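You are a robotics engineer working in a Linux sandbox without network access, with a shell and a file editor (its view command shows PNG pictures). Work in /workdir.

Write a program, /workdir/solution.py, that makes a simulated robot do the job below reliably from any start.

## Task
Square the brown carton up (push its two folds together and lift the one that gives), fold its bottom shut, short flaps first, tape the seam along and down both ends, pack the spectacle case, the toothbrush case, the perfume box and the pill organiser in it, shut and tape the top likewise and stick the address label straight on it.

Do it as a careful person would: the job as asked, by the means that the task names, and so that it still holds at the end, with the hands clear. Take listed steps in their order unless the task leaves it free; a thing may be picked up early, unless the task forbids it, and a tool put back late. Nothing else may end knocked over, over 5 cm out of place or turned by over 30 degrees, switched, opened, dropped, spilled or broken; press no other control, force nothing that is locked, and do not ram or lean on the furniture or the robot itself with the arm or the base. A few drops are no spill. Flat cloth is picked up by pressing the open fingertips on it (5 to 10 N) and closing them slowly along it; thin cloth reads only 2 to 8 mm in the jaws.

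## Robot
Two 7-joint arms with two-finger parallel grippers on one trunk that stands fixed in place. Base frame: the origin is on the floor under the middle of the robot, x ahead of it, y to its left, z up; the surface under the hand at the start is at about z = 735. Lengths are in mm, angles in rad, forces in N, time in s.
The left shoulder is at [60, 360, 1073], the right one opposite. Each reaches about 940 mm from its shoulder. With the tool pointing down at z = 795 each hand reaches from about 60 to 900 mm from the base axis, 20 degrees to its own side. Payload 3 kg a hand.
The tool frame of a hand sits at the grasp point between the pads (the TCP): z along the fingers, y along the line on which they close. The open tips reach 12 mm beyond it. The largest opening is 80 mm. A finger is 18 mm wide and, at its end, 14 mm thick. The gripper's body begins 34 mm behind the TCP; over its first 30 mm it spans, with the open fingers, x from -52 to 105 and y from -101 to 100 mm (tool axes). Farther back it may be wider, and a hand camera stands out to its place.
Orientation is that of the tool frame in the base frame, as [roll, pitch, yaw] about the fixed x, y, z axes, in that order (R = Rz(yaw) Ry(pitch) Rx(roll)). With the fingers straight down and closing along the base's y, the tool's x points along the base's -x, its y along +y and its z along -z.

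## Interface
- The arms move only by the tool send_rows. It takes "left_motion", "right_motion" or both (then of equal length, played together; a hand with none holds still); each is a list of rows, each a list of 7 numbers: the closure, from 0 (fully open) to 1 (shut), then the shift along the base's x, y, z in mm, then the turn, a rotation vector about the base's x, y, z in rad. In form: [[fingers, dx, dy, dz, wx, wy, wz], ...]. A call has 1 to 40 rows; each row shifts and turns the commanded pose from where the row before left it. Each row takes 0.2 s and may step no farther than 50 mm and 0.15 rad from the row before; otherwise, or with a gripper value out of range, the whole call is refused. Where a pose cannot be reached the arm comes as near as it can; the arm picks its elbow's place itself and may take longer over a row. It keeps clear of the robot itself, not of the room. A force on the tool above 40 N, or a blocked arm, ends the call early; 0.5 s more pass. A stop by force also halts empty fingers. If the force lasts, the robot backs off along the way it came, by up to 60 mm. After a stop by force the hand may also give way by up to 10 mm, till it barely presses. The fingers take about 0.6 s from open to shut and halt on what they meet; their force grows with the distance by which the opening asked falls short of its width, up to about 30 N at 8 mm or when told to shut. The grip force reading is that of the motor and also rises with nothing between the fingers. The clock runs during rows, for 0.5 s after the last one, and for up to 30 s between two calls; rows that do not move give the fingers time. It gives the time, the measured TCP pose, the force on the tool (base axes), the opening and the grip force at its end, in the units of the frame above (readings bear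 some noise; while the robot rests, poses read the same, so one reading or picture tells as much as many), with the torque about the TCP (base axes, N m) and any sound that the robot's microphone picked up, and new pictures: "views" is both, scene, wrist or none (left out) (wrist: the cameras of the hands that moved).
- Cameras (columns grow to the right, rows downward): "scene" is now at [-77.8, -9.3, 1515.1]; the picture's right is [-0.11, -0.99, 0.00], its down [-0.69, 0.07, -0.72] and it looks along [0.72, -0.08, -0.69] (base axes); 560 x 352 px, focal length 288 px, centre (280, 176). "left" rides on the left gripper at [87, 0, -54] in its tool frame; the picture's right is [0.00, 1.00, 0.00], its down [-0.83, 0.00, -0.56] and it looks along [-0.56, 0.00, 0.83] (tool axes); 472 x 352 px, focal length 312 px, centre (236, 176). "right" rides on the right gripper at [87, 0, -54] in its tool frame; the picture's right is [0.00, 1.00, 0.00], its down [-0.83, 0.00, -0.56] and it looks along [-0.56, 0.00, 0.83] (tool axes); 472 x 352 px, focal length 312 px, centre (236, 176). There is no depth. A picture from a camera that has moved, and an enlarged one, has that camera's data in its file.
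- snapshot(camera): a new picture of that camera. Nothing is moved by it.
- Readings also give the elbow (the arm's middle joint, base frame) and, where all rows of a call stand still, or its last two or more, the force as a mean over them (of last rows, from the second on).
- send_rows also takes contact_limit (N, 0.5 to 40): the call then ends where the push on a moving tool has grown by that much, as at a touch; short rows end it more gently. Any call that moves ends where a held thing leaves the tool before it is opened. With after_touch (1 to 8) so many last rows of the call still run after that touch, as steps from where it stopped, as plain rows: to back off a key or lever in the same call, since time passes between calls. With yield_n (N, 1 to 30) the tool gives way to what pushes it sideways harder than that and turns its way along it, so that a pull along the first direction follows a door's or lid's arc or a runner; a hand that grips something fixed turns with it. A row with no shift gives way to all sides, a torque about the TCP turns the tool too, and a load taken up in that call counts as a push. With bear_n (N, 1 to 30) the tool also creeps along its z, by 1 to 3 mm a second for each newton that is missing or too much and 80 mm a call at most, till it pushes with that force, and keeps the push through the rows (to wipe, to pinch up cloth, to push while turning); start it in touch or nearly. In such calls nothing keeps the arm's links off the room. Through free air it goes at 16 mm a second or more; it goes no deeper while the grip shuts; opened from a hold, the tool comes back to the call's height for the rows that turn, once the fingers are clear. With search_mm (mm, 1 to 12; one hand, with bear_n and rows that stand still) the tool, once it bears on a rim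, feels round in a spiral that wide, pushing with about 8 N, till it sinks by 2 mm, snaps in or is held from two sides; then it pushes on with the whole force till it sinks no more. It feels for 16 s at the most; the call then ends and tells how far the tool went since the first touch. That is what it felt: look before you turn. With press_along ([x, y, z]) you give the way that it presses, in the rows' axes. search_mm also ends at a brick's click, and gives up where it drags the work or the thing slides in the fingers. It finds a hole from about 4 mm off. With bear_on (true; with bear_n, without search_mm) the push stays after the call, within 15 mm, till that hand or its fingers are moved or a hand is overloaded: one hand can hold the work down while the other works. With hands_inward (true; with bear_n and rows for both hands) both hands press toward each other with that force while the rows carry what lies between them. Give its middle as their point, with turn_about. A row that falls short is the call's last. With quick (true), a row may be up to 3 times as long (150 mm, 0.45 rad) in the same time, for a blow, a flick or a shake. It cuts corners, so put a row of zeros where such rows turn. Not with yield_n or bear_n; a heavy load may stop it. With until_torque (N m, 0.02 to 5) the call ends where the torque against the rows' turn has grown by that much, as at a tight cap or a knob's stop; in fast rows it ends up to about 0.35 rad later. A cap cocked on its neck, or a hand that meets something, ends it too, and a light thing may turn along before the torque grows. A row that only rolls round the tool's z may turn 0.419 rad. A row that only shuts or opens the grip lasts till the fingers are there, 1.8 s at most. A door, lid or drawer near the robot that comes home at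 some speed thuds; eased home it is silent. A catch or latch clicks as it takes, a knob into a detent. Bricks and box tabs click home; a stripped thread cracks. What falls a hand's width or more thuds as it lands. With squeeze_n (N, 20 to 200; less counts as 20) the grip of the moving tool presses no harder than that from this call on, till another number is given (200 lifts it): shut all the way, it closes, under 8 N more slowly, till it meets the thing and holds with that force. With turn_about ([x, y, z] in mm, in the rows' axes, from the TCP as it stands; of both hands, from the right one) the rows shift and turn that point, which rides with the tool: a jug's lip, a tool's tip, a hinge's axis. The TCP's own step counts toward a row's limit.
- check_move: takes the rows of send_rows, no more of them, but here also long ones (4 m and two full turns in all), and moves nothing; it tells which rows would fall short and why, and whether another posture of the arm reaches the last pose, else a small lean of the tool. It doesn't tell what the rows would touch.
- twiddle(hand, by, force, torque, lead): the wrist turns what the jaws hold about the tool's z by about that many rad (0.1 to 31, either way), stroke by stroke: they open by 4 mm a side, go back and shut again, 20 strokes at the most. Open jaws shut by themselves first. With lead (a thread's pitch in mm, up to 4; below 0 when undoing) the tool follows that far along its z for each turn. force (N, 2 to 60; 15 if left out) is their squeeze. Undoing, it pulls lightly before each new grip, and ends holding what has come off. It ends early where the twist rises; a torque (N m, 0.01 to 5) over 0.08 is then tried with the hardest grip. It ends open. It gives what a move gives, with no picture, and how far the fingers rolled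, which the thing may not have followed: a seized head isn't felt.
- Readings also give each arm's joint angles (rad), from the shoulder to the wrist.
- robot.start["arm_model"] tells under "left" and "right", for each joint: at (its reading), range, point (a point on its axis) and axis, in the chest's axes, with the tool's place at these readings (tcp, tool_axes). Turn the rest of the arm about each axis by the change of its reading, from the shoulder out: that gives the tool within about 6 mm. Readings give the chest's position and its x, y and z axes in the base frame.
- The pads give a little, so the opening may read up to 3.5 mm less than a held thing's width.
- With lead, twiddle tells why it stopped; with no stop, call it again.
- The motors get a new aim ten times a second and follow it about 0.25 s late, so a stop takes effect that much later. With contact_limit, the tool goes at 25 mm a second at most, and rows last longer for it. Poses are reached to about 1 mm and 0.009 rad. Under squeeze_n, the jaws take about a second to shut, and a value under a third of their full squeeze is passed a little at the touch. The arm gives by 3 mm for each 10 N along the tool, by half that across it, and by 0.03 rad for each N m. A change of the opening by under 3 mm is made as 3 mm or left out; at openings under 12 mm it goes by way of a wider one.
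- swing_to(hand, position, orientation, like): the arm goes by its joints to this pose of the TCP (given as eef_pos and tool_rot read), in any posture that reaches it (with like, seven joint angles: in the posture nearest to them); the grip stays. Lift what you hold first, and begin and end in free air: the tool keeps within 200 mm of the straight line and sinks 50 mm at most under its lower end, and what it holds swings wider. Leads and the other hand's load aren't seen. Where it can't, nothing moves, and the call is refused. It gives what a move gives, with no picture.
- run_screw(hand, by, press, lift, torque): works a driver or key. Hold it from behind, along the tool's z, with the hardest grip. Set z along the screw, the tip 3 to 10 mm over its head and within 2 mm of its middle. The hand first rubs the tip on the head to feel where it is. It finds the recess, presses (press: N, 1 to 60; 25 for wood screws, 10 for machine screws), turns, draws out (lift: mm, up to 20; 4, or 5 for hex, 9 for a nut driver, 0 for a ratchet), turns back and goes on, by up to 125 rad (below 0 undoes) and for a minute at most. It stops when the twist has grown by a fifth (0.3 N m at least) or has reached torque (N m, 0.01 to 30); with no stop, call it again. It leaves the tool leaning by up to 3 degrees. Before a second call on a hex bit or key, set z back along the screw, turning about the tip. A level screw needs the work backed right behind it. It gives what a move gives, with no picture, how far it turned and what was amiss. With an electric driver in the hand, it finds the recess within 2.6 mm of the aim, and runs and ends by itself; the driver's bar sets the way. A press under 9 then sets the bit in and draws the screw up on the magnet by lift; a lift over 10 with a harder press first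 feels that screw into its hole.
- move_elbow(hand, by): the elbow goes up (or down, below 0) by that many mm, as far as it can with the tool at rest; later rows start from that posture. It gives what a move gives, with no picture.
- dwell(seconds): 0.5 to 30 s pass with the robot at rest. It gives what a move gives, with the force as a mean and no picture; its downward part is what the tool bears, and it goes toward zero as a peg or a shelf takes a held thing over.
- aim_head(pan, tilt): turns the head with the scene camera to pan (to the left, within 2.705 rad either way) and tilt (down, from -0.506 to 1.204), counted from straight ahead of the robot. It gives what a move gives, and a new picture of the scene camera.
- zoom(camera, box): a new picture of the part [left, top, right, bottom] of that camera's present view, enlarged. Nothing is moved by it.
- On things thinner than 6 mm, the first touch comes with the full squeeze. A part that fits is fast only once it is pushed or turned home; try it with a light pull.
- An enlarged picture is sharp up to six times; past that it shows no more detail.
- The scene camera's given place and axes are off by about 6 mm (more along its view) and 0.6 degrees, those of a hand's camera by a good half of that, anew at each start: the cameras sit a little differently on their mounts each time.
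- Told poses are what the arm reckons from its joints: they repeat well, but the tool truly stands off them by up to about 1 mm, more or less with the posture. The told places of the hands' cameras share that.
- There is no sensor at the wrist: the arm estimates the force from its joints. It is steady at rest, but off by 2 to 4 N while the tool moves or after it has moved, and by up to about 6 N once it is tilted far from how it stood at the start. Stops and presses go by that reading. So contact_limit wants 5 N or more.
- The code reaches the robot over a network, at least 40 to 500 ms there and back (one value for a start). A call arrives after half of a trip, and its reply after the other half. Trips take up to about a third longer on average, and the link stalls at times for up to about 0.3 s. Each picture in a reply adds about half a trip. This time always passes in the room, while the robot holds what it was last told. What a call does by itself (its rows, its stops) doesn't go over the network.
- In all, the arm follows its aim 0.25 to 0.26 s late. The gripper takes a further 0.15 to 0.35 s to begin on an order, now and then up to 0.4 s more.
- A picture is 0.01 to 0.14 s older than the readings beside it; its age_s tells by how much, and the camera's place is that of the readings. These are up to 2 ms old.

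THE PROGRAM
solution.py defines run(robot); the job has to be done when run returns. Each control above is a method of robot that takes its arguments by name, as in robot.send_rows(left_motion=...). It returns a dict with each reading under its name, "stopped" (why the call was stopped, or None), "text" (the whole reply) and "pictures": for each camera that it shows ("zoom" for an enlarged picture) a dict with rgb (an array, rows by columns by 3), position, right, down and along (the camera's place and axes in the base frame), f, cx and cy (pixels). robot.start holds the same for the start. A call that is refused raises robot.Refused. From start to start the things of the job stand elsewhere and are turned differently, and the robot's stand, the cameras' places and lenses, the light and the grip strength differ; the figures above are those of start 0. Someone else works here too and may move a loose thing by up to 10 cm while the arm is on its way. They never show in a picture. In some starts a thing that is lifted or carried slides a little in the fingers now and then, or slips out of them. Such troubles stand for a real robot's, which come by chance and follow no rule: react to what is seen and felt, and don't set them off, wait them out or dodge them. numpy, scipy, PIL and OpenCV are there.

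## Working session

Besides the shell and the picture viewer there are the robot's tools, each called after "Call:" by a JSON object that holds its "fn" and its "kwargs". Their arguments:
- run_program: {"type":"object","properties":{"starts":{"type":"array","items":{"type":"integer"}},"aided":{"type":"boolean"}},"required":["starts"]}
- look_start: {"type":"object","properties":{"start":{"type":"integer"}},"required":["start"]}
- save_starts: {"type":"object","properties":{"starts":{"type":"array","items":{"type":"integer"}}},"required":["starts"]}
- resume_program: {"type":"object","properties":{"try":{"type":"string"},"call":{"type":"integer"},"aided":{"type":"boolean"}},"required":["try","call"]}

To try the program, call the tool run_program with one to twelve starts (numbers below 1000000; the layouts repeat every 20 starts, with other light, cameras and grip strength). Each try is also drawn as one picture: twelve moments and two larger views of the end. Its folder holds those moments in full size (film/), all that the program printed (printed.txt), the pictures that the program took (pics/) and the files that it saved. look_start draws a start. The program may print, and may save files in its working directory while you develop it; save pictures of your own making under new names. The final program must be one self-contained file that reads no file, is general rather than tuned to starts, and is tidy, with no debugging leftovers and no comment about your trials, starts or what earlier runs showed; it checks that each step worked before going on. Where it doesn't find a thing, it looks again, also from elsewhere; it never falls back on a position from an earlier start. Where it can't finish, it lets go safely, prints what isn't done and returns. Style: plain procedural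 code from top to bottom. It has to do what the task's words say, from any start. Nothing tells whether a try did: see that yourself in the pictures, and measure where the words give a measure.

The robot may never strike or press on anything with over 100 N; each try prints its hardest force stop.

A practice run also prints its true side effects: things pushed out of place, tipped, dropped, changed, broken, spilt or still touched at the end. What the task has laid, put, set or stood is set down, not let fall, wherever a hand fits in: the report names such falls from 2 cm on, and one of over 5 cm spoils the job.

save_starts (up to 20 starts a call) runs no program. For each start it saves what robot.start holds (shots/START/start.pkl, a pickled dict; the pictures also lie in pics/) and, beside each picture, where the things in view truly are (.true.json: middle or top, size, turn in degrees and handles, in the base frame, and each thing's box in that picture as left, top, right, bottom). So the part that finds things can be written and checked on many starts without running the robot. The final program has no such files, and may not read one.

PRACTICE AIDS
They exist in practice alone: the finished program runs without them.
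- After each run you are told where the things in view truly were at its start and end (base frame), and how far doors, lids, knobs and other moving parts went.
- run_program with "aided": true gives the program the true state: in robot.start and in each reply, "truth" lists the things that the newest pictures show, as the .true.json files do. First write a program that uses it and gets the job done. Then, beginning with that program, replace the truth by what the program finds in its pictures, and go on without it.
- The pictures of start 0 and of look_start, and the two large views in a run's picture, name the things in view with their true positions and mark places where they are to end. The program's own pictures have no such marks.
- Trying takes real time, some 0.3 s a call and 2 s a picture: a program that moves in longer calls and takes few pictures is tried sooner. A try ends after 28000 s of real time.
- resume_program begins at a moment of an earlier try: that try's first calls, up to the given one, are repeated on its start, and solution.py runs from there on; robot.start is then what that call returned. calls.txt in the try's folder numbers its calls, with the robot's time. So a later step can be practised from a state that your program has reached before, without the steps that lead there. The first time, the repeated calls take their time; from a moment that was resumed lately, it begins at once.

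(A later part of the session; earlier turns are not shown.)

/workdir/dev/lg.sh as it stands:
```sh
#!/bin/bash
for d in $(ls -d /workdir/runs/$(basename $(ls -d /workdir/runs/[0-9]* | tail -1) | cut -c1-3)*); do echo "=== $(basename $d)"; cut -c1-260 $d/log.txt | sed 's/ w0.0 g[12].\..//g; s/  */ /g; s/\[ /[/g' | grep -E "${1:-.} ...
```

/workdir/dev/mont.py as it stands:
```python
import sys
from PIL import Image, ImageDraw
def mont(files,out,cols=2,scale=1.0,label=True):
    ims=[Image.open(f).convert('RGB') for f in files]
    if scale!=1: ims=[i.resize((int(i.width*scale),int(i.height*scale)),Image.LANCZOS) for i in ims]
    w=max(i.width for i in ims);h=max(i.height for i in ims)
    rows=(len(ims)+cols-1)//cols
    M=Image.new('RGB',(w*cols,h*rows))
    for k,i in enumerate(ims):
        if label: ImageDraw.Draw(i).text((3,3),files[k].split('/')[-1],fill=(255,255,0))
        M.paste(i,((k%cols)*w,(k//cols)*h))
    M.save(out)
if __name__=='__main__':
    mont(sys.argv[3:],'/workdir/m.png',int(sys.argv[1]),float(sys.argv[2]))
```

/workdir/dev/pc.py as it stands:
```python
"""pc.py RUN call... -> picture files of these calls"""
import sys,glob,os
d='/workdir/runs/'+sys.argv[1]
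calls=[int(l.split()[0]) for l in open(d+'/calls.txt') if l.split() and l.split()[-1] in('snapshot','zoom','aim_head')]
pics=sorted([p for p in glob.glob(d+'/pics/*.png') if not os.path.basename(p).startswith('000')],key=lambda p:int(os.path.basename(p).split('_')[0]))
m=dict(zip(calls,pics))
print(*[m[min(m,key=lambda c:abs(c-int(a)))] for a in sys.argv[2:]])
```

Call:
{"fn": "run_program", "kwargs": {"starts": [88,89,90,91,92,93,94,95,96,97,98,99], "aided": true}}

```text
start 88: the program ran to its end; ended at 1097 s after 575 calls; force stops 0; side effects: none; picture: runs/136_start88/film.png
truly, at the start (base frame, mm): brown carton middle [750.0, -22.0, 737.0], turned -89.0 degrees; spectacle case middle [754.0, 335.0, 752.0], turned -20.0 degrees; brown carton inside top [706.0, -23.0, 823.0], turned -89.0 degrees; toothbrush case middle [756.0, -414.0, 748.0], turned -89.0 degrees; perfume box middle [745.0, 177.0, 753.0], turned -102.0 degrees; pill organiser middle [652.0, -378.0, 746.0], turned -102.0 degrees; address label middle [908.0, 299.0, 810.0], turned -73.0 degrees; brown carton back bottom flap middle [660.0, -194.0, 747.0], turned to 0.0 degrees (shut 90.0, open 0.0); brown carton left bottom flap middle [659.0, 11.0, 744.0], turned to 0.0 degrees (shut 90.0, open 0.0); brown carton front bottom flap middle [656.0, -24.0, 737.0], turned to 0.0 degrees (shut 90.0, open 0.0); brown carton left wall middle [749.0, 13.0, 744.0], turned to 2.0 degrees (shut 90.0, open 0.0); brown carton back wall middle [754.0, -191.0, 747.0], turned to 178.0 degrees (shut 90.0, open 0.0); brown carton left top flap middle [839.0, 16.0, 744.0], turned to 0.0 degrees (shut 90.0, open 0.0); brown carton back top flap middle [848.0, -189.0, 747.0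], turned to 0.0 degrees (shut 90.0, open 0.0); label feeder middle [933.0, 307.0, 772.0], turned -73.0 degrees; brown carton front top flap middle [844.0, -19.0, 737.0], turned to 0.0 degrees (shut 90.0, open 0.0)
truly, at the end (base frame, mm): brown carton middle [759.0, -33.0, 787.0], turned -53.0 degrees; address label middle [654.0, -114.0, 840.0], turned -143.0 degrees
truly, parts that move: brown carton back bottom flap turns from 90 (shut) to 0 (open) degrees: 0 at the start, -0.8 to 90.3 on the way, 90 at the end; brown carton left bottom flap turns from 90 (shut) to 0 (open) degrees: 0 at the start, 0 to 96.5 on the way, 89.7 at the end; brown carton front bottom flap turns from 90 (shut) to 0 (open) degrees: 0 at the start, -1.5 to 90.3 on the way, 90 at the end; brown carton left wall turns from 90 (shut) to 0 (open) degrees: 2 at the start, 2 to 120.4 on the way, 89.8 at the end; brown carton back wall turns from 90 (shut) to 0 (open) degrees: 178 at the start, 59.6 to 178 on the way, 90.2 at the end; brown carton left top flap turns from 90 (shut) to 0 (open) degrees: 0 at the start, 0 to 95.2 on the way, 89.9 at the end; brown carton back top flap turns from 90 (shut) to 0 (open) degrees: 0 at the start, -69.7 to 90.3 on the way, 90.2 at the end; brown carton front top flap turns from 90 (shut) to 0 (open) degrees: 0 at the start, -67.9 to 90.3 on the way, 90.2 at the end

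start 89: the program ran to its end; ended at 1275 s after 596 calls; force stops 0; side effects: none; picture: runs/136_start89/film.png
truly, at the start (base frame, mm): brown carton middle [737.0, 53.0, 737.0], turned -90.0 degrees; spectacle case middle [595.0, 297.0, 752.0], turned -89.0 degrees; brown carton inside top [692.0, 53.0, 823.0], turned -90.0 degrees; toothbrush case middle [692.0, -372.0, 748.0], turned -92.0 degrees; perfume box middle [735.0, 301.0, 753.0], turned 102.0 degrees; pill organiser middle [617.0, -357.0, 746.0], turned -93.0 degrees; address label middle [837.0, 313.0, 810.0], turned -90.0 degrees; brown carton left bottom flap middle [647.0, 88.0, 744.0], turned to 0.0 degrees (shut 90.0, open 0.0); brown carton front bottom flap middle [643.0, 53.0, 737.0], turned to 0.0 degrees (shut 90.0, open 0.0); brown carton left wall middle [737.0, 88.0, 744.0], turned to 2.0 degrees (shut 90.0, open 0.0); brown carton back bottom flap middle [643.0, -117.0, 747.0], turned to 0.0 degrees (shut 90.0, open 0.0); brown carton back wall middle [737.0, -117.0, 747.0], turned to 178.0 degrees (shut 90.0, open 0.0); label feeder middle [863.0, 313.0, 772.0], turned -90.0 degrees; brown carton left top flap middle [827.0, 88.0, 744.0], turned to 0.0 degrees (shut 90.0, open 0.0); brown carton front top flap middle [831.0, 53.0, 737.0], turned to 0.0 degrees (shut 90.0, open 0.0); brown carton back top flap middle [831.0, -117.0, 747.0], turned to 0.0 degrees (shut 90.0, open 0.0)
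truly, at the end (base frame, mm): brown carton middle [754.0, 26.0, 787.0], turned -50.0 degrees; address label middle [654.0, -58.0, 840.0], turned -140.0 degrees
truly, parts that move: brown carton left bottom flap turns from 90 (shut) to 0 (open) degrees: 0 at the start, 0 to 98.3 on the way, 89.7 at the end; brown carton front bottom flap turns from 90 (shut) to 0 (open) degrees: 0 at the start, -1.5 to 90.3 on the way, 90 at the end; brown carton left wall turns from 90 (shut) to 0 (open) degrees: 2 at the start, 2 to 129.2 on the way, 89.9 at the end; brown carton back bottom flap turns from 90 (shut) to 0 (open) degrees: 0 at the start, -0.1 to 90.3 on the way, 90 at the end; brown carton back wall turns from 90 (shut) to 0 (open) degrees: 178 at the start, 50.8 to 178 on the way, 90.1 at the end; brown carton left top flap turns from 90 (shut) to 0 (open) degrees: 0 at the start, -0.5 to 96.5 on the way, 89.9 at the end; brown carton front top flap turns from 90 (shut) to 0 (open) degrees: 0 at the start, -67.4 to 90.3 on the way, 90.2 at the end; brown carton back top flap turns from 90 (shut) to 0 (open) degrees: 0 at the start, -68.7 to 90.3 on the way, 90.2 at the end

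start 90: the program ran to its end; ended at 1271 s after 558 calls; force stops 0; side effects: none; picture: runs/136_start90/film.png
truly, at the start (base frame, mm): brown carton middle [691.0, -17.0, 737.0], turned -85.0 degrees; spectacle case middle [685.0, 354.0, 752.0], turned 160.0 degrees; brown carton inside top [647.0, -21.0, 823.0], turned -85.0 degrees; toothbrush case middle [740.0, -427.0, 748.0], turned -84.0 degrees; perfume box middle [740.0, 189.0, 753.0], turned 49.0 degrees; pill organiser middle [671.0, -442.0, 746.0], turned -92.0 degrees; address label middle [901.0, 306.0, 810.0], turned -96.0 degrees; brown carton back bottom flap middle [611.0, -194.0, 747.0], turned to 0.0 degrees (shut 90.0, open 0.0); brown carton right bottom flap middle [618.0, -229.0, 740.0], turned to -0.0 degrees (shut 90.0, open 0.0); brown carton back wall middle [705.0, -187.0, 747.0], turned to 178.0 degrees (shut 90.0, open 0.0); brown carton left bottom flap middle [598.0, 10.0, 744.0], turned to 0.0 degrees (shut 90.0, open 0.0); brown carton front bottom flap middle [597.0, -25.0, 737.0], turned to 0.0 degrees (shut 90.0, open 0.0); brown carton left wall middle [688.0, 18.0, 744.0], turned to 2.0 degrees (shut 90.0, open 0.0); brown carton back top flap middle [798.0, -179.0, 747.0], turned to 0.0 degrees (shut 90.0, open 0.0); brown carton left top flap middle [778.0, 25.0, 744.0], turned to 0.0 degrees (shut 90.0, open 0.0)
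truly, at the end (base frame, mm): brown carton middle [753.0, -26.0, 787.0], turned -52.0 degrees; address label middle [649.0, -107.0, 840.0], turned -142.0 degrees
truly, parts that move: brown carton back bottom flap turns from 90 (shut) to 0 (open) degrees: 0 at the start, -0.9 to 90.3 on the way, 90 at the end; brown carton right bottom flap turns from 90 (shut) to 0 (open) degrees: -0 at the start, -0 to 92.1 on the way, 89.7 at the end; brown carton back wall turns from 90 (shut) to 0 (open) degrees: 178 at the start, 50.9 to 178 on the way, 90.2 at the end; brown carton left bottom flap turns from 90 (shut) to 0 (open) degrees: 0 at the start, 0 to 98.5 on the way, 89.7 at the end; brown carton front bottom flap turns from 90 (shut) to 0 (open) degrees: 0 at the start, -1.4 to 90.3 on the way, 90 at the end; brown carton left wall turns from 90 (shut) to 0 (open) degrees: 2 at the start, 2 to 129.1 on the way, 89.8 at the end; brown carton back top flap turns from 90 (shut) to 0 (open) degrees: 0 at the start, -71.2 to 90.3 on the way, 90.2 at the end; brown carton left top flap turns from 90 (shut) to 0 (open) degrees: 0 at the start, 0 to 95 on the way, 89.9 at the end

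start 91: the program ran to its end; ended at 953 s after 517 calls; force stops 0; side effects: none; picture: runs/136_start91/film.png
truly, at the start (base frame, mm): spectacle case middle [734.0, 364.0, 752.0], turned 178.0 degrees; brown carton inside top [637.0, 49.0, 823.0], turned -87.0 degrees; toothbrush case middle [699.0, -358.0, 748.0], turned -94.0 degrees; perfume box middle [700.0, 249.0, 753.0], turned -137.0 degrees; pill organiser middle [641.0, -369.0, 746.0], turned -93.0 degrees; address label middle [870.0, 265.0, 810.0], turned -78.0 degrees; brown carton back bottom flap middle [597.0, -124.0, 747.0], turned to 0.0 degrees (shut 90.0, open 0.0); brown carton back wall middle [691.0, -118.0, 747.0], turned to 178.0 degrees (shut 90.0, open 0.0); brown carton front bottom flap middle [588.0, 46.0, 737.0], turned to 0.0 degrees (shut 90.0, open 0.0); brown carton left bottom flap middle [589.0, 81.0, 744.0], turned to 0.0 degrees (shut 90.0, open 0.0); brown carton left wall middle [679.0, 86.0, 744.0], turned to 2.0 degrees (shut 90.0, open 0.0); brown carton back top flap middle [785.0, -113.0, 747.0], turned to 0.0 degrees (shut 90.0, open 0.0)
truly, at the end (base frame, mm): brown carton middle [753.0, 29.0, 787.0], turned -50.0 degrees; address label middle [653.0, -56.0, 840.0], turned -140.0 degrees
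truly, parts that move: brown carton back bottom flap turns from 90 (shut) to 0 (open) degrees: 0 at the start, -0.3 to 90.3 on the way, 90 at the end; brown carton back wall turns from 90 (shut) to 0 (open) degrees: 178 at the start, 50.3 to 178 on the way, 90.2 at the end; brown carton front bottom flap turns from 90 (shut) to 0 (open) degrees: 0 at the start, -1.5 to 90.3 on the way, 90 at the end; brown carton left bottom flap turns from 90 (shut) to 0 (open) degrees: 0 at the start, 0 to 97.9 on the way, 89.7 at the end; brown carton left wall turns from 90 (shut) to 0 (open) degrees: 2 at the start, 2 to 129.7 on the way, 89.8 at the end; brown carton back top flap turns from 90 (shut) to 0 (open) degrees: 0 at the start, -70.2 to 90.3 on the way, 90.2 at the end; brown carton left top flap turns from 90 (shut) to 0 (open) degrees: 0 at the start, -0.2 to 95.1 on the way, 89.9 at the end; brown carton front top flap turns from 90 (shut) to 0 (open) degrees: 0 at the start, -69.8 to 90.3 on the way, 90.2 at the end

start 92: the program ran to its end; ended at 1076 s after 561 calls; force stops 0; side effects: none; picture: runs/136_start92/film.png
truly, at the start (base frame, mm): brown carton middle [739.0, 56.0, 737.0], turned -95.0 degrees; spectacle case middle [617.0, 334.0, 752.0], turned 74.0 degrees; brown carton inside top [695.0, 61.0, 823.0], turned -95.0 degrees; toothbrush case middle [646.0, -363.0, 748.0], turned -89.0 degrees; perfume box middle [715.0, 367.0, 753.0], turned 70.0 degrees; pill organiser middle [583.0, -393.0, 746.0], turned -78.0 degrees; address label middle [808.0, 271.0, 810.0], turned -99.0 degrees; brown carton right bottom flap middle [630.0, -139.0, 740.0], turned to -0.0 degrees (shut 90.0, open 0.0); brown carton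 back bottom flap middle [629.0, -104.0, 747.0], turned to 0.0 degrees (shut 90.0, open 0.0); brown carton left bottom flap middle [653.0, 100.0, 744.0], turned to 0.0 degrees (shut 90.0, open 0.0); brown carton back wall middle [723.0, -113.0, 747.0], turned to 178.0 degrees (shut 90.0, open 0.0); brown carton front bottom flap middle [646.0, 65.0, 737.0], turned to 0.0 degrees (shut 90.0, open 0.0); label feeder middle [834.0, 267.0, 772.0], turned -99.0 degrees; brown carton left wall middle [742.0, 91.0, 744.0], turned to 2.0 degrees (shut 90.0, open 0.0); brown carton back top flap middle [816.0, -122.0, 747.0], turned to 0.0 degrees (shut 90.0, open 0.0)
truly, at the end (base frame, mm): brown carton middle [738.0, -6.0, 787.0], turned -53.0 degrees; address label middle [633.0, -85.0, 840.0], turned -143.0 degrees
truly, parts that move: brown carton right bottom flap turns from 90 (shut) to 0 (open) degrees: -0 at the start, -0 to 92.4 on the way, 89.7 at the end; brown carton back bottom flap turns from 90 (shut) to 0 (open) degrees: 0 at the start, -1.4 to 90.3 on the way, 90 at the end; brown carton left bottom flap turns from 90 (shut) to 0 (open) degrees: 0 at the start, 0 to 96.8 on the way, 89.7 at the end; brown carton back wall turns from 90 (shut) to 0 (open) degrees: 178 at the start, 60.8 to 178 on the way, 90.2 at the end; brown carton front bottom flap turns from 90 (shut) to 0 (open) degrees: 0 at the start, -1.5 to 90.3 on the way, 90 at the end; brown carton left wall turns from 90 (shut) to 0 (open) degrees: 2 at the start, 2 to 119.2 on the way, 89.8 at the end; brown carton back top flap turns from 90 (shut) to 0 (open) degrees: 0 at the start, -70.7 to 90.3 on the way, 90.2 at the end; brown carton left top flap turns from 90 (shut) to 0 (open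) degrees: 0 at the start, 0 to 96.4 on the way, 89.9 at the end

start 93: the program ran to its end; ended at 1028 s after 524 calls; force stops 0; side effects: none; picture: runs/136_start93/film.png
truly, at the start (base frame, mm): brown carton middle [737.0, -147.0, 737.0], turned -90.0 degrees; spectacle case middle [622.0, 113.0, 752.0], turned -88.0 degrees; brown carton inside top [692.0, -147.0, 823.0], turned -90.0 degrees; toothbrush case middle [694.0, -624.0, 748.0], turned -83.0 degrees; perfume box middle [723.0, 136.0, 753.0], turned 121.0 degrees; pill organiser middle [632.0, -601.0, 746.0], turned 93.0 degrees; address label middle [837.0, 113.0, 810.0], turned -90.0 degrees; brown carton back bottom flap middle [643.0, -317.0, 747.0], turned to 0.0 degrees (shut 90.0, open 0.0); label feeder middle [863.0, 113.0, 772.0], turned -90.0 degrees; brown carton back wall middle [737.0, -317.0, 747.0], turned to 178.0 degrees (shut 90.0, open 0.0); brown carton front bottom flap middle [643.0, -147.0, 737.0], turned to 0.0 degrees (shut 90.0, open 0.0); brown carton left bottom flap middle [647.0, -112.0, 744.0], turned to 0.0 degrees (shut 90.0, open 0.0); brown carton left wall middle [737.0, -112.0, 744.0], turned to 2.0 degrees (shut 90.0, open 0.0); brown carton left top flap middle [827.0, -112.0, 744.0], turned to 0.0 degrees (shut 90.0, open 0.0)
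truly, at the end (base frame, mm): brown carton middle [750.0, -53.0, 787.0], turned -55.0 degrees; address label middle [641.0, -125.0, 840.0], turned -145.0 degrees
truly, parts that move: brown carton back bottom flap turns from 90 (shut) to 0 (open) degrees: 0 at the start, -1.9 to 90.3 on the way, 90 at the end; brown carton back wall turns from 90 (shut) to 0 (open) degrees: 178 at the start, 50.7 to 178 on the way, 90.2 at the end; brown carton front bottom flap turns from 90 (shut) to 0 (open) degrees: 0 at the start, -1.3 to 90.3 on the way, 90 at the end; brown carton left bottom flap turns from 90 (shut) to 0 (open) degrees: 0 at the start, 0 to 96.7 on the way, 89.7 at the end; brown carton left wall turns from 90 (shut) to 0 (open) degrees: 2 at the start, 2 to 129.3 on the way, 89.8 at the end; brown carton left top flap turns from 90 (shut) to 0 (open) degrees: 0 at the start, 0 to 95.7 on the way, 89.9 at the end; brown carton front top flap turns from 90 (shut) to 0 (open) degrees: 0 at the start, -64.5 to 90.3 on the way, 90.2 at the end; brown carton right bottom flap turns from 90 (shut) to 0 (open) degrees: -0 at the start, -0 to 92.7 on the way, 89.7 at the end

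start 94: the program ran to its end; ended at 1214 s after 617 calls; force stops 0; side effects: lp tags was pushed out of place; picture: runs/136_start94/film.png
truly, at the start (base frame, mm): brown carton middle [713.0, -28.0, 737.0], turned -93.0 degrees; spectacle case middle [615.0, 276.0, 752.0], turned 95.0 degrees; brown carton inside top [668.0, -26.0, 823.0], turned -93.0 degrees; toothbrush case middle [673.0, -465.0, 748.0], turned -82.0 degrees; perfume box middle [703.0, 228.0, 753.0], turned -72.0 degrees; pill organiser middle [591.0, -396.0, 746.0], turned 77.0 degrees; address label middle [814.0, 200.0, 810.0], turned -93.0 degrees; brown carton back bottom flap middle [611.0, -193.0, 747.0], turned to 0.0 degrees (shut 90.0, open 0.0); label feeder middle [840.0, 199.0, 772.0], turned -93.0 degrees; brown carton back wall middle [705.0, -197.0, 747.0], turned to 178.0 degrees (shut 90.0, open 0.0); brown carton left bottom flap middle [625.0, 12.0, 744.0], turned to 0.0 degrees (shut 90.0, open 0.0); brown carton left wall middle [714.0, 7.0, 744.0], turned to 2.0 degrees (shut 90.0, open 0.0); brown carton front bottom flap middle [619.0, -23.0, 737.0], turned to 0.0 degrees (shut 90.0, open 0.0); brown carton back top flap middle [798.0, -202.0, 747.0], turned to 0.0 degrees (shut 90.0, open 0.0)
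truly, at the end (base frame, mm): brown carton middle [730.0, -63.0, 787.0], turned -56.0 degrees; address label middle [621.0, -139.0, 840.0], turned -146.0 degrees
truly, parts that move: brown carton back bottom flap turns from 90 (shut) to 0 (open) degrees: 0 at the start, -0.8 to 90.3 on the way, 90 at the end; brown carton back wall turns from 90 (shut) to 0 (open) degrees: 178 at the start, 50.7 to 178 on the way, 90.2 at the end; brown carton left bottom flap turns from 90 (shut) to 0 (open) degrees: 0 at the start, 0 to 98.5 on the way, 89.7 at the end; brown carton left wall turns from 90 (shut) to 0 (open) degrees: 2 at the start, 2 to 129.3 on the way, 89.8 at the end; brown carton front bottom flap turns from 90 (shut) to 0 (open) degrees: 0 at the start, -1 to 90.3 on the way, 90 at the end; brown carton back top flap turns from 90 (shut) to 0 (open) degrees: 0 at the start, -71.2 to 90.3 on the way, 90.2 at the end; brown carton left top flap turns from 90 (shut) to 0 (open) degrees: 0 at the start, 0 to 96.8 on the way, 89.9 at the end; brown carton front top flap turns from 90 (shut) to 0 (open) degrees: 0 at the start, -66.5 to 90.3 on the way, 90.2 at the end
Trying again, because the fingers missed the spectacle case
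Trying again, because a move was stopped: stopped in row 1 (right hand): the held thing left the tool; the commanded pose is now the measured one
Trying again, because a swing was stopped: stopped (right hand): the held thing left the tool; the commanded pose is now the measured one
Leaving the tape gun for later, because a swing was stopped: stopped (right hand): the held thing left the tool; the commanded pose is now the measured one

start 95: the program ran to its end; ended at 1109 s after 545 calls; force stops 0; side effects: none; picture: runs/136_start95/film.png
truly, at the start (base frame, mm): brown carton middle [744.0, -39.0, 737.0], turned -85.0 degrees; spectacle case middle [770.0, 271.0, 752.0], turned 172.0 degrees; brown carton inside top [699.0, -43.0, 823.0], turned -85.0 degrees; toothbrush case middle [809.0, -458.0, 748.0], turned -89.0 degrees; perfume box middle [840.0, 164.0, 753.0], turned 66.0 degrees; pill organiser middle [714.0, -547.0, 746.0], turned -65.0 degrees; address label middle [947.0, 223.0, 810.0], turned -72.0 degrees; brown carton back bottom flap middle [665.0, -216.0, 747.0], turned to 0.0 degrees (shut 90.0, open 0.0); brown carton back wall middle [759.0, -208.0, 747.0], turned to 178.0 degrees (shut 90.0, open 0.0); brown carton left bottom flap middle [651.0, -12.0, 744.0], turned to 0.0 degrees (shut 90.0, open 0.0); brown carton front bottom flap middle [650.0, -47.0, 737.0], turned to 0.0 degrees (shut 90.0, open 0.0); brown carton left wall middle [741.0, -4.0, 744.0], turned to 2.0 degrees (shut 90.0, open 0.0); brown carton back top flap middle [852.0, -200.0, 747.0], turned to 0.0 degrees (shut 90.0, open 0.0); brown carton left top flap middle [830.0, 4.0, 744.0], turned to 0.0 degrees (shut 90.0, open 0.0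); brown carton front top flap middle [837.0, -31.0, 737.0], turned to 0.0 degrees (shut 90.0, open 0.0)
truly, at the end (base frame, mm): brown carton middle [787.0, -16.0, 787.0], turned -53.0 degrees; address label middle [683.0, -94.0, 840.0], turned -143.0 degrees
truly, parts that move: brown carton back bottom flap turns from 90 (shut) to 0 (open) degrees: 0 at the start, -0.8 to 90.3 on the way, 90 at the end; brown carton back wall turns from 90 (shut) to 0 (open) degrees: 178 at the start, 51.5 to 178 on the way, 90.4 at the end; brown carton left bottom flap turns from 90 (shut) to 0 (open) degrees: 0 at the start, 0 to 97.8 on the way, 89.7 at the end; brown carton front bottom flap turns from 90 (shut) to 0 (open) degrees: 0 at the start, -0.7 to 90.3 on the way, 90 at the end; brown carton left wall turns from 90 (shut) to 0 (open) degrees: 2 at the start, 2 to 128.5 on the way, 89.6 at the end; brown carton back top flap turns from 90 (shut) to 0 (open) degrees: 0 at the start, -69.3 to 90.3 on the way, 90.2 at the end; brown carton left top flap turns from 90 (shut) to 0 (open) degrees: 0 at the start, 0 to 94.6 on the way, 89.9 at the end; brown carton front top flap turns from 90 (shut) to 0 (open) degrees: 0 at the start, -68.4 to 90.3 on the way, 90.2 at the end

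start 96: the program ran to its end; ended at 169 s after 92 calls; force stops 0; side effects: none; picture: runs/136_start96/film.png
truly, at the start (base frame, mm): brown carton middle [737.0, 53.0, 737.0], turned -90.0 degrees; spectacle case middle [622.0, 313.0, 752.0], turned -88.0 degrees; brown carton inside top [692.0, 53.0, 823.0], turned -90.0 degrees; toothbrush case middle [692.0, -372.0, 748.0], turned -92.0 degrees; perfume box middle [729.0, 304.0, 753.0], turned 129.0 degrees; pill organiser middle [603.0, -428.0, 746.0], turned 126.0 degrees; address label middle [837.0, 313.0, 810.0], turned -90.0 degrees; brown carton back bottom flap middle [643.0, -117.0, 747.0], turned to 0.0 degrees (shut 90.0, open 0.0); brown carton right bottom flap middle [647.0, -152.0, 740.0], turned to -0.0 degrees (shut 90.0, open 0.0); label feeder middle [863.0, 313.0, 772.0], turned -90.0 degrees; brown carton back wall middle [737.0, -117.0, 747.0], turned to 178.0 degrees (shut 90.0, open 0.0); brown carton left bottom flap middle [647.0, 88.0, 744.0], turned to 0.0 degrees (shut 90.0, open 0.0); brown carton left wall middle [737.0, 88.0, 744.0], turned to 2.0 degrees (shut 90.0, open 0.0); brown carton front bottom flap middle [643.0, 53.0, 737.0], turned to 0.0 degrees (shut 90.0, open 0.0)
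truly, at the end (base frame, mm): brown carton middle [653.0, -6.0, 850.0], turned -85.0 degrees; spectacle case middle [623.0, 342.0, 752.0], turned -88.0 degrees; brown carton inside top [699.0, -19.0, 764.0], turned -85.0 degrees; toothbrush case middle [692.0, -372.0, 748.0], turned -92.0 degrees; perfume box middle [729.0, 304.0, 753.0], turned 129.0 degrees; pill organiser middle [603.0, -428.0, 746.0], turned 126.0 degrees; address label middle [837.0, 313.0, 810.0], turned -90.0 degrees
truly, parts that move: brown carton back bottom flap turns from 90 (shut) to 0 (open) degrees: 0 at the start, 0 to 2.4 on the way, 1.2 at the end; brown carton right bottom flap turns from 90 (shut) to 0 (open) degrees: -0 at the start, -0 to 0.1 on the way, 0 at the end; brown carton back wall turns from 90 (shut) to 0 (open) degrees: 178 at the start, 55.6 to 178 on the way, 138.5 at the end; brown carton left bottom flap turns from 90 (shut) to 0 (open) degrees: 0 at the start, 0 to 0.8 on the way, 0.8 at the end; brown carton left wall turns from 90 (shut) to 0 (open) degrees: 2 at the start, 2 to 124.4 on the way, 41.5 at the end; brown carton front bottom flap turns from 90 (shut) to 0 (open) degrees: 0 at the start, 0 to 0.2 on the way, 0.2 at the end; brown carton left top flap turns from 90 (shut) to 0 (open) degrees: 0 at the start, 0 to 2.3 on the way, 0.9 at the end; brown carton front top flap turns from 90 (shut) to 0 (open) degrees: 0 at the start, 0 to 2.2 on the way, 1.1 at the end
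Trying again, because the carton does not stand as it should

start 97: the program ran to its end; ended at 939 s after 512 calls; force stops 0; side effects: none; picture: runs/136_start97/film.png
truly, at the start (base frame, mm): brown carton middle [671.0, 37.0, 737.0], turned -75.0 degrees; spectacle case middle [600.0, 315.0, 752.0], turned -87.0 degrees; brown carton inside top [628.0, 25.0, 823.0], turned -75.0 degrees; toothbrush case middle [694.0, -362.0, 748.0], turned -98.0 degrees; perfume box middle [745.0, 358.0, 753.0], turned -38.0 degrees; pill organiser middle [601.0, -351.0, 746.0], turned -98.0 degrees; address label middle [886.0, 332.0, 810.0], turned -92.0 degrees; brown carton back bottom flap middle [623.0, -151.0, 747.0], turned to 0.0 degrees (shut 90.0, open 0.0); brown carton back wall middle [714.0, -128.0, 747.0], turned to 178.0 degrees (shut 90.0, open 0.0); brown carton left bottom flap middle [575.0, 48.0, 744.0], turned to 0.0 degrees (shut 90.0, open 0.0); brown carton left wall middle [662.0, 71.0, 744.0], turned to 2.0 degrees (shut 90.0, open 0.0); brown carton front bottom flap middle [580.0, 13.0, 737.0], turned to 0.0 degrees (shut 90.0, open 0.0); brown carton back top flap middle [805.0, -104.0, 747.0], turned to 0.0 degrees (shut 90.0, open 0.0); brown carton left top flap middle [749.0, 94.0, 744.0], turned to 0.0 degrees (shut 90.0, open 0.0); brown carton front top flap middle [762.0, 61.0, 737.0], turned to 0.0 degrees (shut 90.0, open 0.0)
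truly, at the end (base frame, mm): brown carton middle [756.0, 16.0, 787.0], turned -50.0 degrees; address label middle [656.0, -68.0, 840.0], turned -140.0 degrees
truly, parts that move: brown carton back bottom flap turns from 90 (shut) to 0 (open) degrees: 0 at the start, -0.4 to 90.3 on the way, 90 at the end; brown carton back wall turns from 90 (shut) to 0 (open) degrees: 178 at the start, 50.4 to 178 on the way, 90.2 at the end; brown carton left bottom flap turns from 90 (shut) to 0 (open) degrees: 0 at the start, 0 to 98.3 on the way, 89.7 at the end; brown carton left wall turns from 90 (shut) to 0 (open) degrees: 2 at the start, 2 to 129.6 on the way, 89.8 at the end; brown carton front bottom flap turns from 90 (shut) to 0 (open) degrees: 0 at the start, -1.3 to 90.3 on the way, 90 at the end; brown carton back top flap turns from 90 (shut) to 0 (open) degrees: 0 at the start, -70.3 to 90.3 on the way, 90.2 at the end; brown carton left top flap turns from 90 (shut) to 0 (open) degrees: 0 at the start, 0 to 95.1 on the way, 89.9 at the end; brown carton front top flap turns from 90 (shut) to 0 (open) degrees: 0 at the start, -70.8 to 90.3 on the way, 90.2 at the end

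start 98: the program ran to its end; ended at 145 s after 91 calls; force stops 0; side effects: none; picture: runs/136_start98/film.png
truly, at the start (base frame, mm): brown carton middle [684.0, 21.0, 737.0], turned -76.0 degrees; spectacle case middle [659.0, 221.0, 752.0], turned -175.0 degrees; brown carton inside top [640.0, 10.0, 823.0], turned -76.0 degrees; toothbrush case middle [705.0, -421.0, 748.0], turned 69.0 degrees; perfume box middle [638.0, 381.0, 753.0], turned 96.0 degrees; pill organiser middle [597.0, -389.0, 746.0], turned -77.0 degrees; address label middle [840.0, 323.0, 810.0], turned -104.0 degrees; brown carton back bottom flap middle [635.0, -167.0, 747.0], turned to 0.0 degrees (shut 90.0, open 0.0); brown carton back wall middle [726.0, -143.0, 747.0], turned to 178.0 degrees (shut 90.0, open 0.0); brown carton front bottom flap middle [593.0, -2.0, 737.0], turned to 0.0 degrees (shut 90.0, open 0.0); brown carton left bottom flap middle [588.0, 33.0, 744.0], turned to 0.0 degrees (shut 90.0, open 0.0); brown carton left wall middle [675.0, 55.0, 744.0], turned to 2.0 degrees (shut 90.0, open 0.0); brown carton back top flap middle [817.0, -120.0, 747.0], turned to 0.0 degrees (shut 90.0, open 0.0); label feeder middle [865.0, 317.0, 772.0], turned -104.0 degrees; brown carton left top flap middle [762.0, 77.0, 744.0], turned to 0.0 degrees (shut 90.0, open 0.0); brown carton front top flap middle [775.0, 44.0, 737.0], turned to 0.0 degrees (shut 90.0, open 0.0)
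truly, at the end (base frame, mm): brown carton middle [660.0, -39.0, 855.0], turned -80.0 degrees; spectacle case middle [670.0, 292.0, 752.0], turned -176.0 degrees; brown carton inside top [704.0, -32.0, 768.0], turned -80.0 degrees; toothbrush case middle [705.0, -421.0, 748.0], turned 69.0 degrees; perfume box middle [638.0, 381.0, 753.0], turned 96.0 degrees; pill organiser middle [597.0, -389.0, 746.0], turned -77.0 degrees; address label middle [840.0, 323.0, 810.0], turned -104.0 degrees
truly, parts that move: brown carton back bottom flap turns from 90 (shut) to 0 (open) degrees: 0 at the start, -0.1 to 0 on the way, -0.1 at the end; brown carton back wall turns from 90 (shut) to 0 (open) degrees: 178 at the start, 61 to 178 on the way, 137.9 at the end; brown carton front bottom flap turns from 90 (shut) to 0 (open) degrees: 0 at the start, 0 to 0.2 on the way, 0.2 at the end; brown carton left bottom flap turns from 90 (shut) to 0 (open) degrees: 0 at the start, 0 to 1.1 on the way, 1.1 at the end; brown carton left wall turns from 90 (shut) to 0 (open) degrees: 2 at the start, 2 to 119 on the way, 42.1 at the end; brown carton back top flap turns from 90 (shut) to 0 (open) degrees: 0 at the start, 0 to 1.2 on the way, 0.6 at the end; brown carton left top flap turns from 90 (shut) to 0 (open) degrees: 0 at the start, 0 to 2.4 on the way, 0.8 at the end; brown carton front top flap turns from 90 (shut) to 0 (open) degrees: 0 at the start, 0 to 1.4 on the way, 1.1 at the end
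Trying again, because the carton does not stand as it should

start 99: the program ran to its end; ended at 1169 s after 571 calls; force stops 0; side effects: none; picture: runs/136_start99/film.png
truly, at the start (base frame, mm): brown carton middle [722.0, -76.0, 737.0], turned -96.0 degrees; spectacle case middle [617.0, 146.0, 752.0], turned -92.0 degrees; brown carton inside top [678.0, -71.0, 823.0], turned -96.0 degrees; toothbrush case middle [732.0, -461.0, 748.0], turned -107.0 degrees; perfume box middle [752.0, 290.0, 753.0], turned -64.0 degrees; pill organiser middle [619.0, -421.0, 746.0], turned 76.0 degrees; address label middle [878.0, 208.0, 810.0], turned -106.0 degrees; brown carton back bottom flap middle [612.0, -235.0, 747.0], turned to 0.0 degrees (shut 90.0, open 0.0); brown carton back wall middle [705.0, -245.0, 747.0], turned to 178.0 degrees (shut 90.0, open 0.0); brown carton front bottom flap middle [629.0, -66.0, 737.0], turned to 0.0 degrees (shut 90.0, open 0.0); brown carton left bottom flap middle [637.0, -32.0, 744.0], turned to 0.0 degrees (shut 90.0, open 0.0); label feeder middle [903.0, 201.0, 772.0], turned -106.0 degrees; brown carton left wall middle [726.0, -41.0, 744.0], turned to 2.0 degrees (shut 90.0, open 0.0); brown carton back top flap middle [799.0, -254.0, 747.0], turned to 0.0 degrees (shut 90.0, open 0.0)
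truly, at the end (base frame, mm): brown carton middle [758.0, -46.0, 787.0], turned -54.0 degrees; address label middle [654.0, -122.0, 840.0], turned -143.0 degrees
truly, parts that move: brown carton back bottom flap turns from 90 (shut) to 0 (open) degrees: 0 at the start, -0.5 to 90.3 on the way, 90 at the end; brown carton back wall turns from 90 (shut) to 0 (open) degrees: 178 at the start, 51 to 178 on the way, 90.3 at the end; brown carton front bottom flap turns from 90 (shut) to 0 (open) degrees: 0 at the start, -1.5 to 90.3 on the way, 90 at the end; brown carton left bottom flap turns from 90 (shut) to 0 (open) degrees: 0 at the start, 0 to 98 on the way, 89.7 at the end; brown carton left wall turns from 90 (shut) to 0 (open) degrees: 2 at the start, 2 to 129 on the way, 89.7 at the end; brown carton back top flap turns from 90 (shut) to 0 (open) degrees: 0 at the start, -69.8 to 90.3 on the way, 90.2 at the end; brown carton left top flap turns from 90 (shut) to 0 (open) degrees: 0 at the start, 0 to 94.4 on the way, 89.9 at the end; brown carton front top flap turns from 90 (shut) to 0 (open) degrees: 0 at the start, -69.1 to 90.3 on the way, 90.2 at the end
```

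```bash
cd /workdir && cat > dev/off.sh <<'E'
#!/bin/bash
/workdir/dev/lg.sh 'OFF' | sed 's/ F .*//; s/.*OFF . \[//; s/\]//' | awk '/===/{printf "\n%s ",$2;n=0;next}{if(++n<='${1:-6}')printf "| %d %d %d @%d ",$1,$2,$3,$4}'; echo
E
chmod +x dev/off.sh; dev/off.sh; dev/lg.sh 'taped F|WALL' | grep -B1 -v === | cut -c1-200; grep -nE "##|PRINT|tape gun|grip|hub" runs/136_start94/log.txt | awk -F'[][]' '$2>440' | sed 's/^[0-9]*://; s/  */ /g' | cut -c1-170
```

```text
136_start88 | 5 0 0 @63 | 0 0 -18 @72 | 22 0 -12 @80 | 24 0 -7 @86 | 10 -35 -32 @55 | 6 -25 -57 @103 
136_start89 | 7 0 -1 @62 | 9 0 5 @72 | 10 0 5 @80 | 10 0 5 @85 | 10 0 6 @90 | 5 0 5 @129 
136_start90 | 7 0 -1 @63 | 16 0 3 @72 | 17 0 -8 @80 | 19 0 -1 @86 | 10 0 0 @90 | 6 0 0 @129 
136_start91 | 6 0 -1 @64 | 11 0 5 @73 | 12 1 5 @81 | 13 0 5 @86 | 9 0 5 @92 | 6 0 5 @129 
136_start92 | 8 0 -1 @62 | 0 0 -19 @72 | 8 0 -8 @80 | 10 -1 -3 @86 | 10 -32 -29 @55 | 7 -23 -61 @98 
136_start93 | 6 0 -1 @63 | 2 0 6 @72 | 1 0 5 @80 | 2 0 5 @86 | 2 0 5 @91 | 5 0 5 @129 
136_start94 | 7 0 -1 @63 | 3 0 6 @72 | 3 0 5 @80 | 4 0 5 @86 | 3 0 5 @91 | 6 0 5 @129 
136_start95 | 7 0 -1 @63 | 0 0 -21 @72 | 12 0 -6 @80 | 13 0 -2 @86 | 11 0 0 @90 | 7 0 0 @128 
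136_start96 | 6 0 -1 @63 | 14 0 -13 @71 | 16 0 -12 @79 | -11 5 -7 @84 | -25 2 7 @89 | -36 -6 6 @124 
136_start97 | 5 0 -1 @63 | 1 0 4 @72 | 1 0 3 @80 | 2 0 4 @86 | 2 0 4 @91 | 5 0 3 @129 
136_start98 | 7 0 -1 @63 | 3 0 -14 @71 | 6 0 -14 @79 | -12 5 -8 @83 | -15 11 -19 @83 | -31 2 -15 @119 
136_start99 | 8 0 0 @63 | 13 0 6 @72 | 14 0 0 @80 | 15 0 1 @86 | 10 0 4 @91 | 6 0 4 @129 
=== 136_start88
[100] WALL right -6
[100] WALL right -6
=== 136_start89
[209] taped False [83, 83, 82, 83, 80, 83, 82, 79, 81, 78, 79, 83, 80, 82, 79, 80, 78, 78, 76, 79, 82, 80, 79, 54, 52, 54, 60, 26, 24, 26, 1]
--
=== 136_start92
[113] WALL right -0
[122] WALL right -3
[446] PRINT Trying again, because a swing was stopped: stopped (right hand): the held thing left the tool; the commanded pose is now the measured one
[450] tape gun [ 771.8 -341.8 106.2] err [ 84.8 221.2 -6.8] [0.72, 0.71, 0.69] overturned [] 0.0 72
[454] tape gun ('right',) [ 765.7 -347.9 -96.8] err [ 0.7 -0.9 -0.8] [0.78, 0.71, 0.59] standing [-1.1 -1.4 -0.6] -0.7 90
[458] tape gun ('right',) [ 763.5 -347.4 -96.2] err [-1.5 -0.4 -0.2] [0.82, 0.76, 0.75] standing [-0.3 -2.3 -2.8] 1.4 90
[462] hub 22459 1.000 true tcp [-130.5 0.7 -17.8] dir [-88.3 -0.9 -35.3] grip 32.7 F [0.9, -2.0, 1.0]
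[464] PRINT Leaving the tape gun for later, because a swing was stopped: stopped (right hand): the held thing left the tool; the commanded pose is now the measured one
[479] ## lay the label on
[505] ## press the label down straight
[559] ## put the tape gun back
[561] tape gun [ 891.5 -313.6 -45.2] err [155.5 33.4 50.8] [0.62, 0.53, 0.49] overturned [] 0.0 90
[565] tape gun ('right',) [ 896.1 -315.4 -45.7] err [ 2.1 -1.4 0.3] [0.73, 0.71, 0.55] overturned [-16.1 4.2 15.6] -3.9 176
[569] tape gun ('right',) [ 892.9 -313.1 -45.5] err [-1.1 0.9 0.5] [0.72, 0.71, 0.54] overturned [-17.9 4.4 15.5] -1.8 176
[573] tape gun ('right',) [ 892.6 -312.8 -45.5] err [-1.4 1.2 0.5] [0.73, 0.71, 0.53] overturned [-16.6 4.3 16. ] -1.6 176
[577] hub 22888 0.876 true tcp [-25.7 0.1 -10.4] dir [ 78.2 -16.8 50.7] grip 18.3 F [0.4, -2.3, 1.5]
[594] tape gun ('right',) [ 807.1 -463.7 -87. ] err [ 0.1 -0.7 -0. ] [0.79, 0.73, 0.27] None [1.9 0.9 2.7] 0.2 0
[596] tape gun [ 807.5 -464.7 -86.8] err [ 0.5 -1.7 0.2] [0.79, 0.73, 0.35] None [] 0.0 0
[600] tape gun ('right',) [ 806.9 -463.4 273. ] err [-0.1 -0.4 0. ] [0.87, 0.86, 0.33] None [-0.1 -1.6 -6.9] 0.7 0
[604] hub 62812 0.831 true tcp [56.9 -0. 1.9] dir [94.2 17.6 0.1] grip 32.7 F [-0.3, -0.4, -0.1]
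[607] hub 62839 0.003 true tcp [56. -0.6 2. ] dir [93.1 16.7 -0.3] grip 33.5 F [0.4, -0.7, -5.4]
[616] tape gun ('right',) [ 807.6 -442.3 273. ] err [-0.4 0.7 -0. ] [0.85, 0.31, 0.28] None [-1. 1. -6.8] 0.9 0
```

```bash
cd /workdir && for s in 88 95 96; do python3 dev/pc.py 136_start$s $(grep OFF runs/136_start$s/log.txt | head -3 | sed 's/^\[\([0-9]*\).*/\1/'); done > /tmp/l.txt; python3 dev/mont.py 3 0.85 $(cat /tmp/l.txt)
```

```text
(no output)
```

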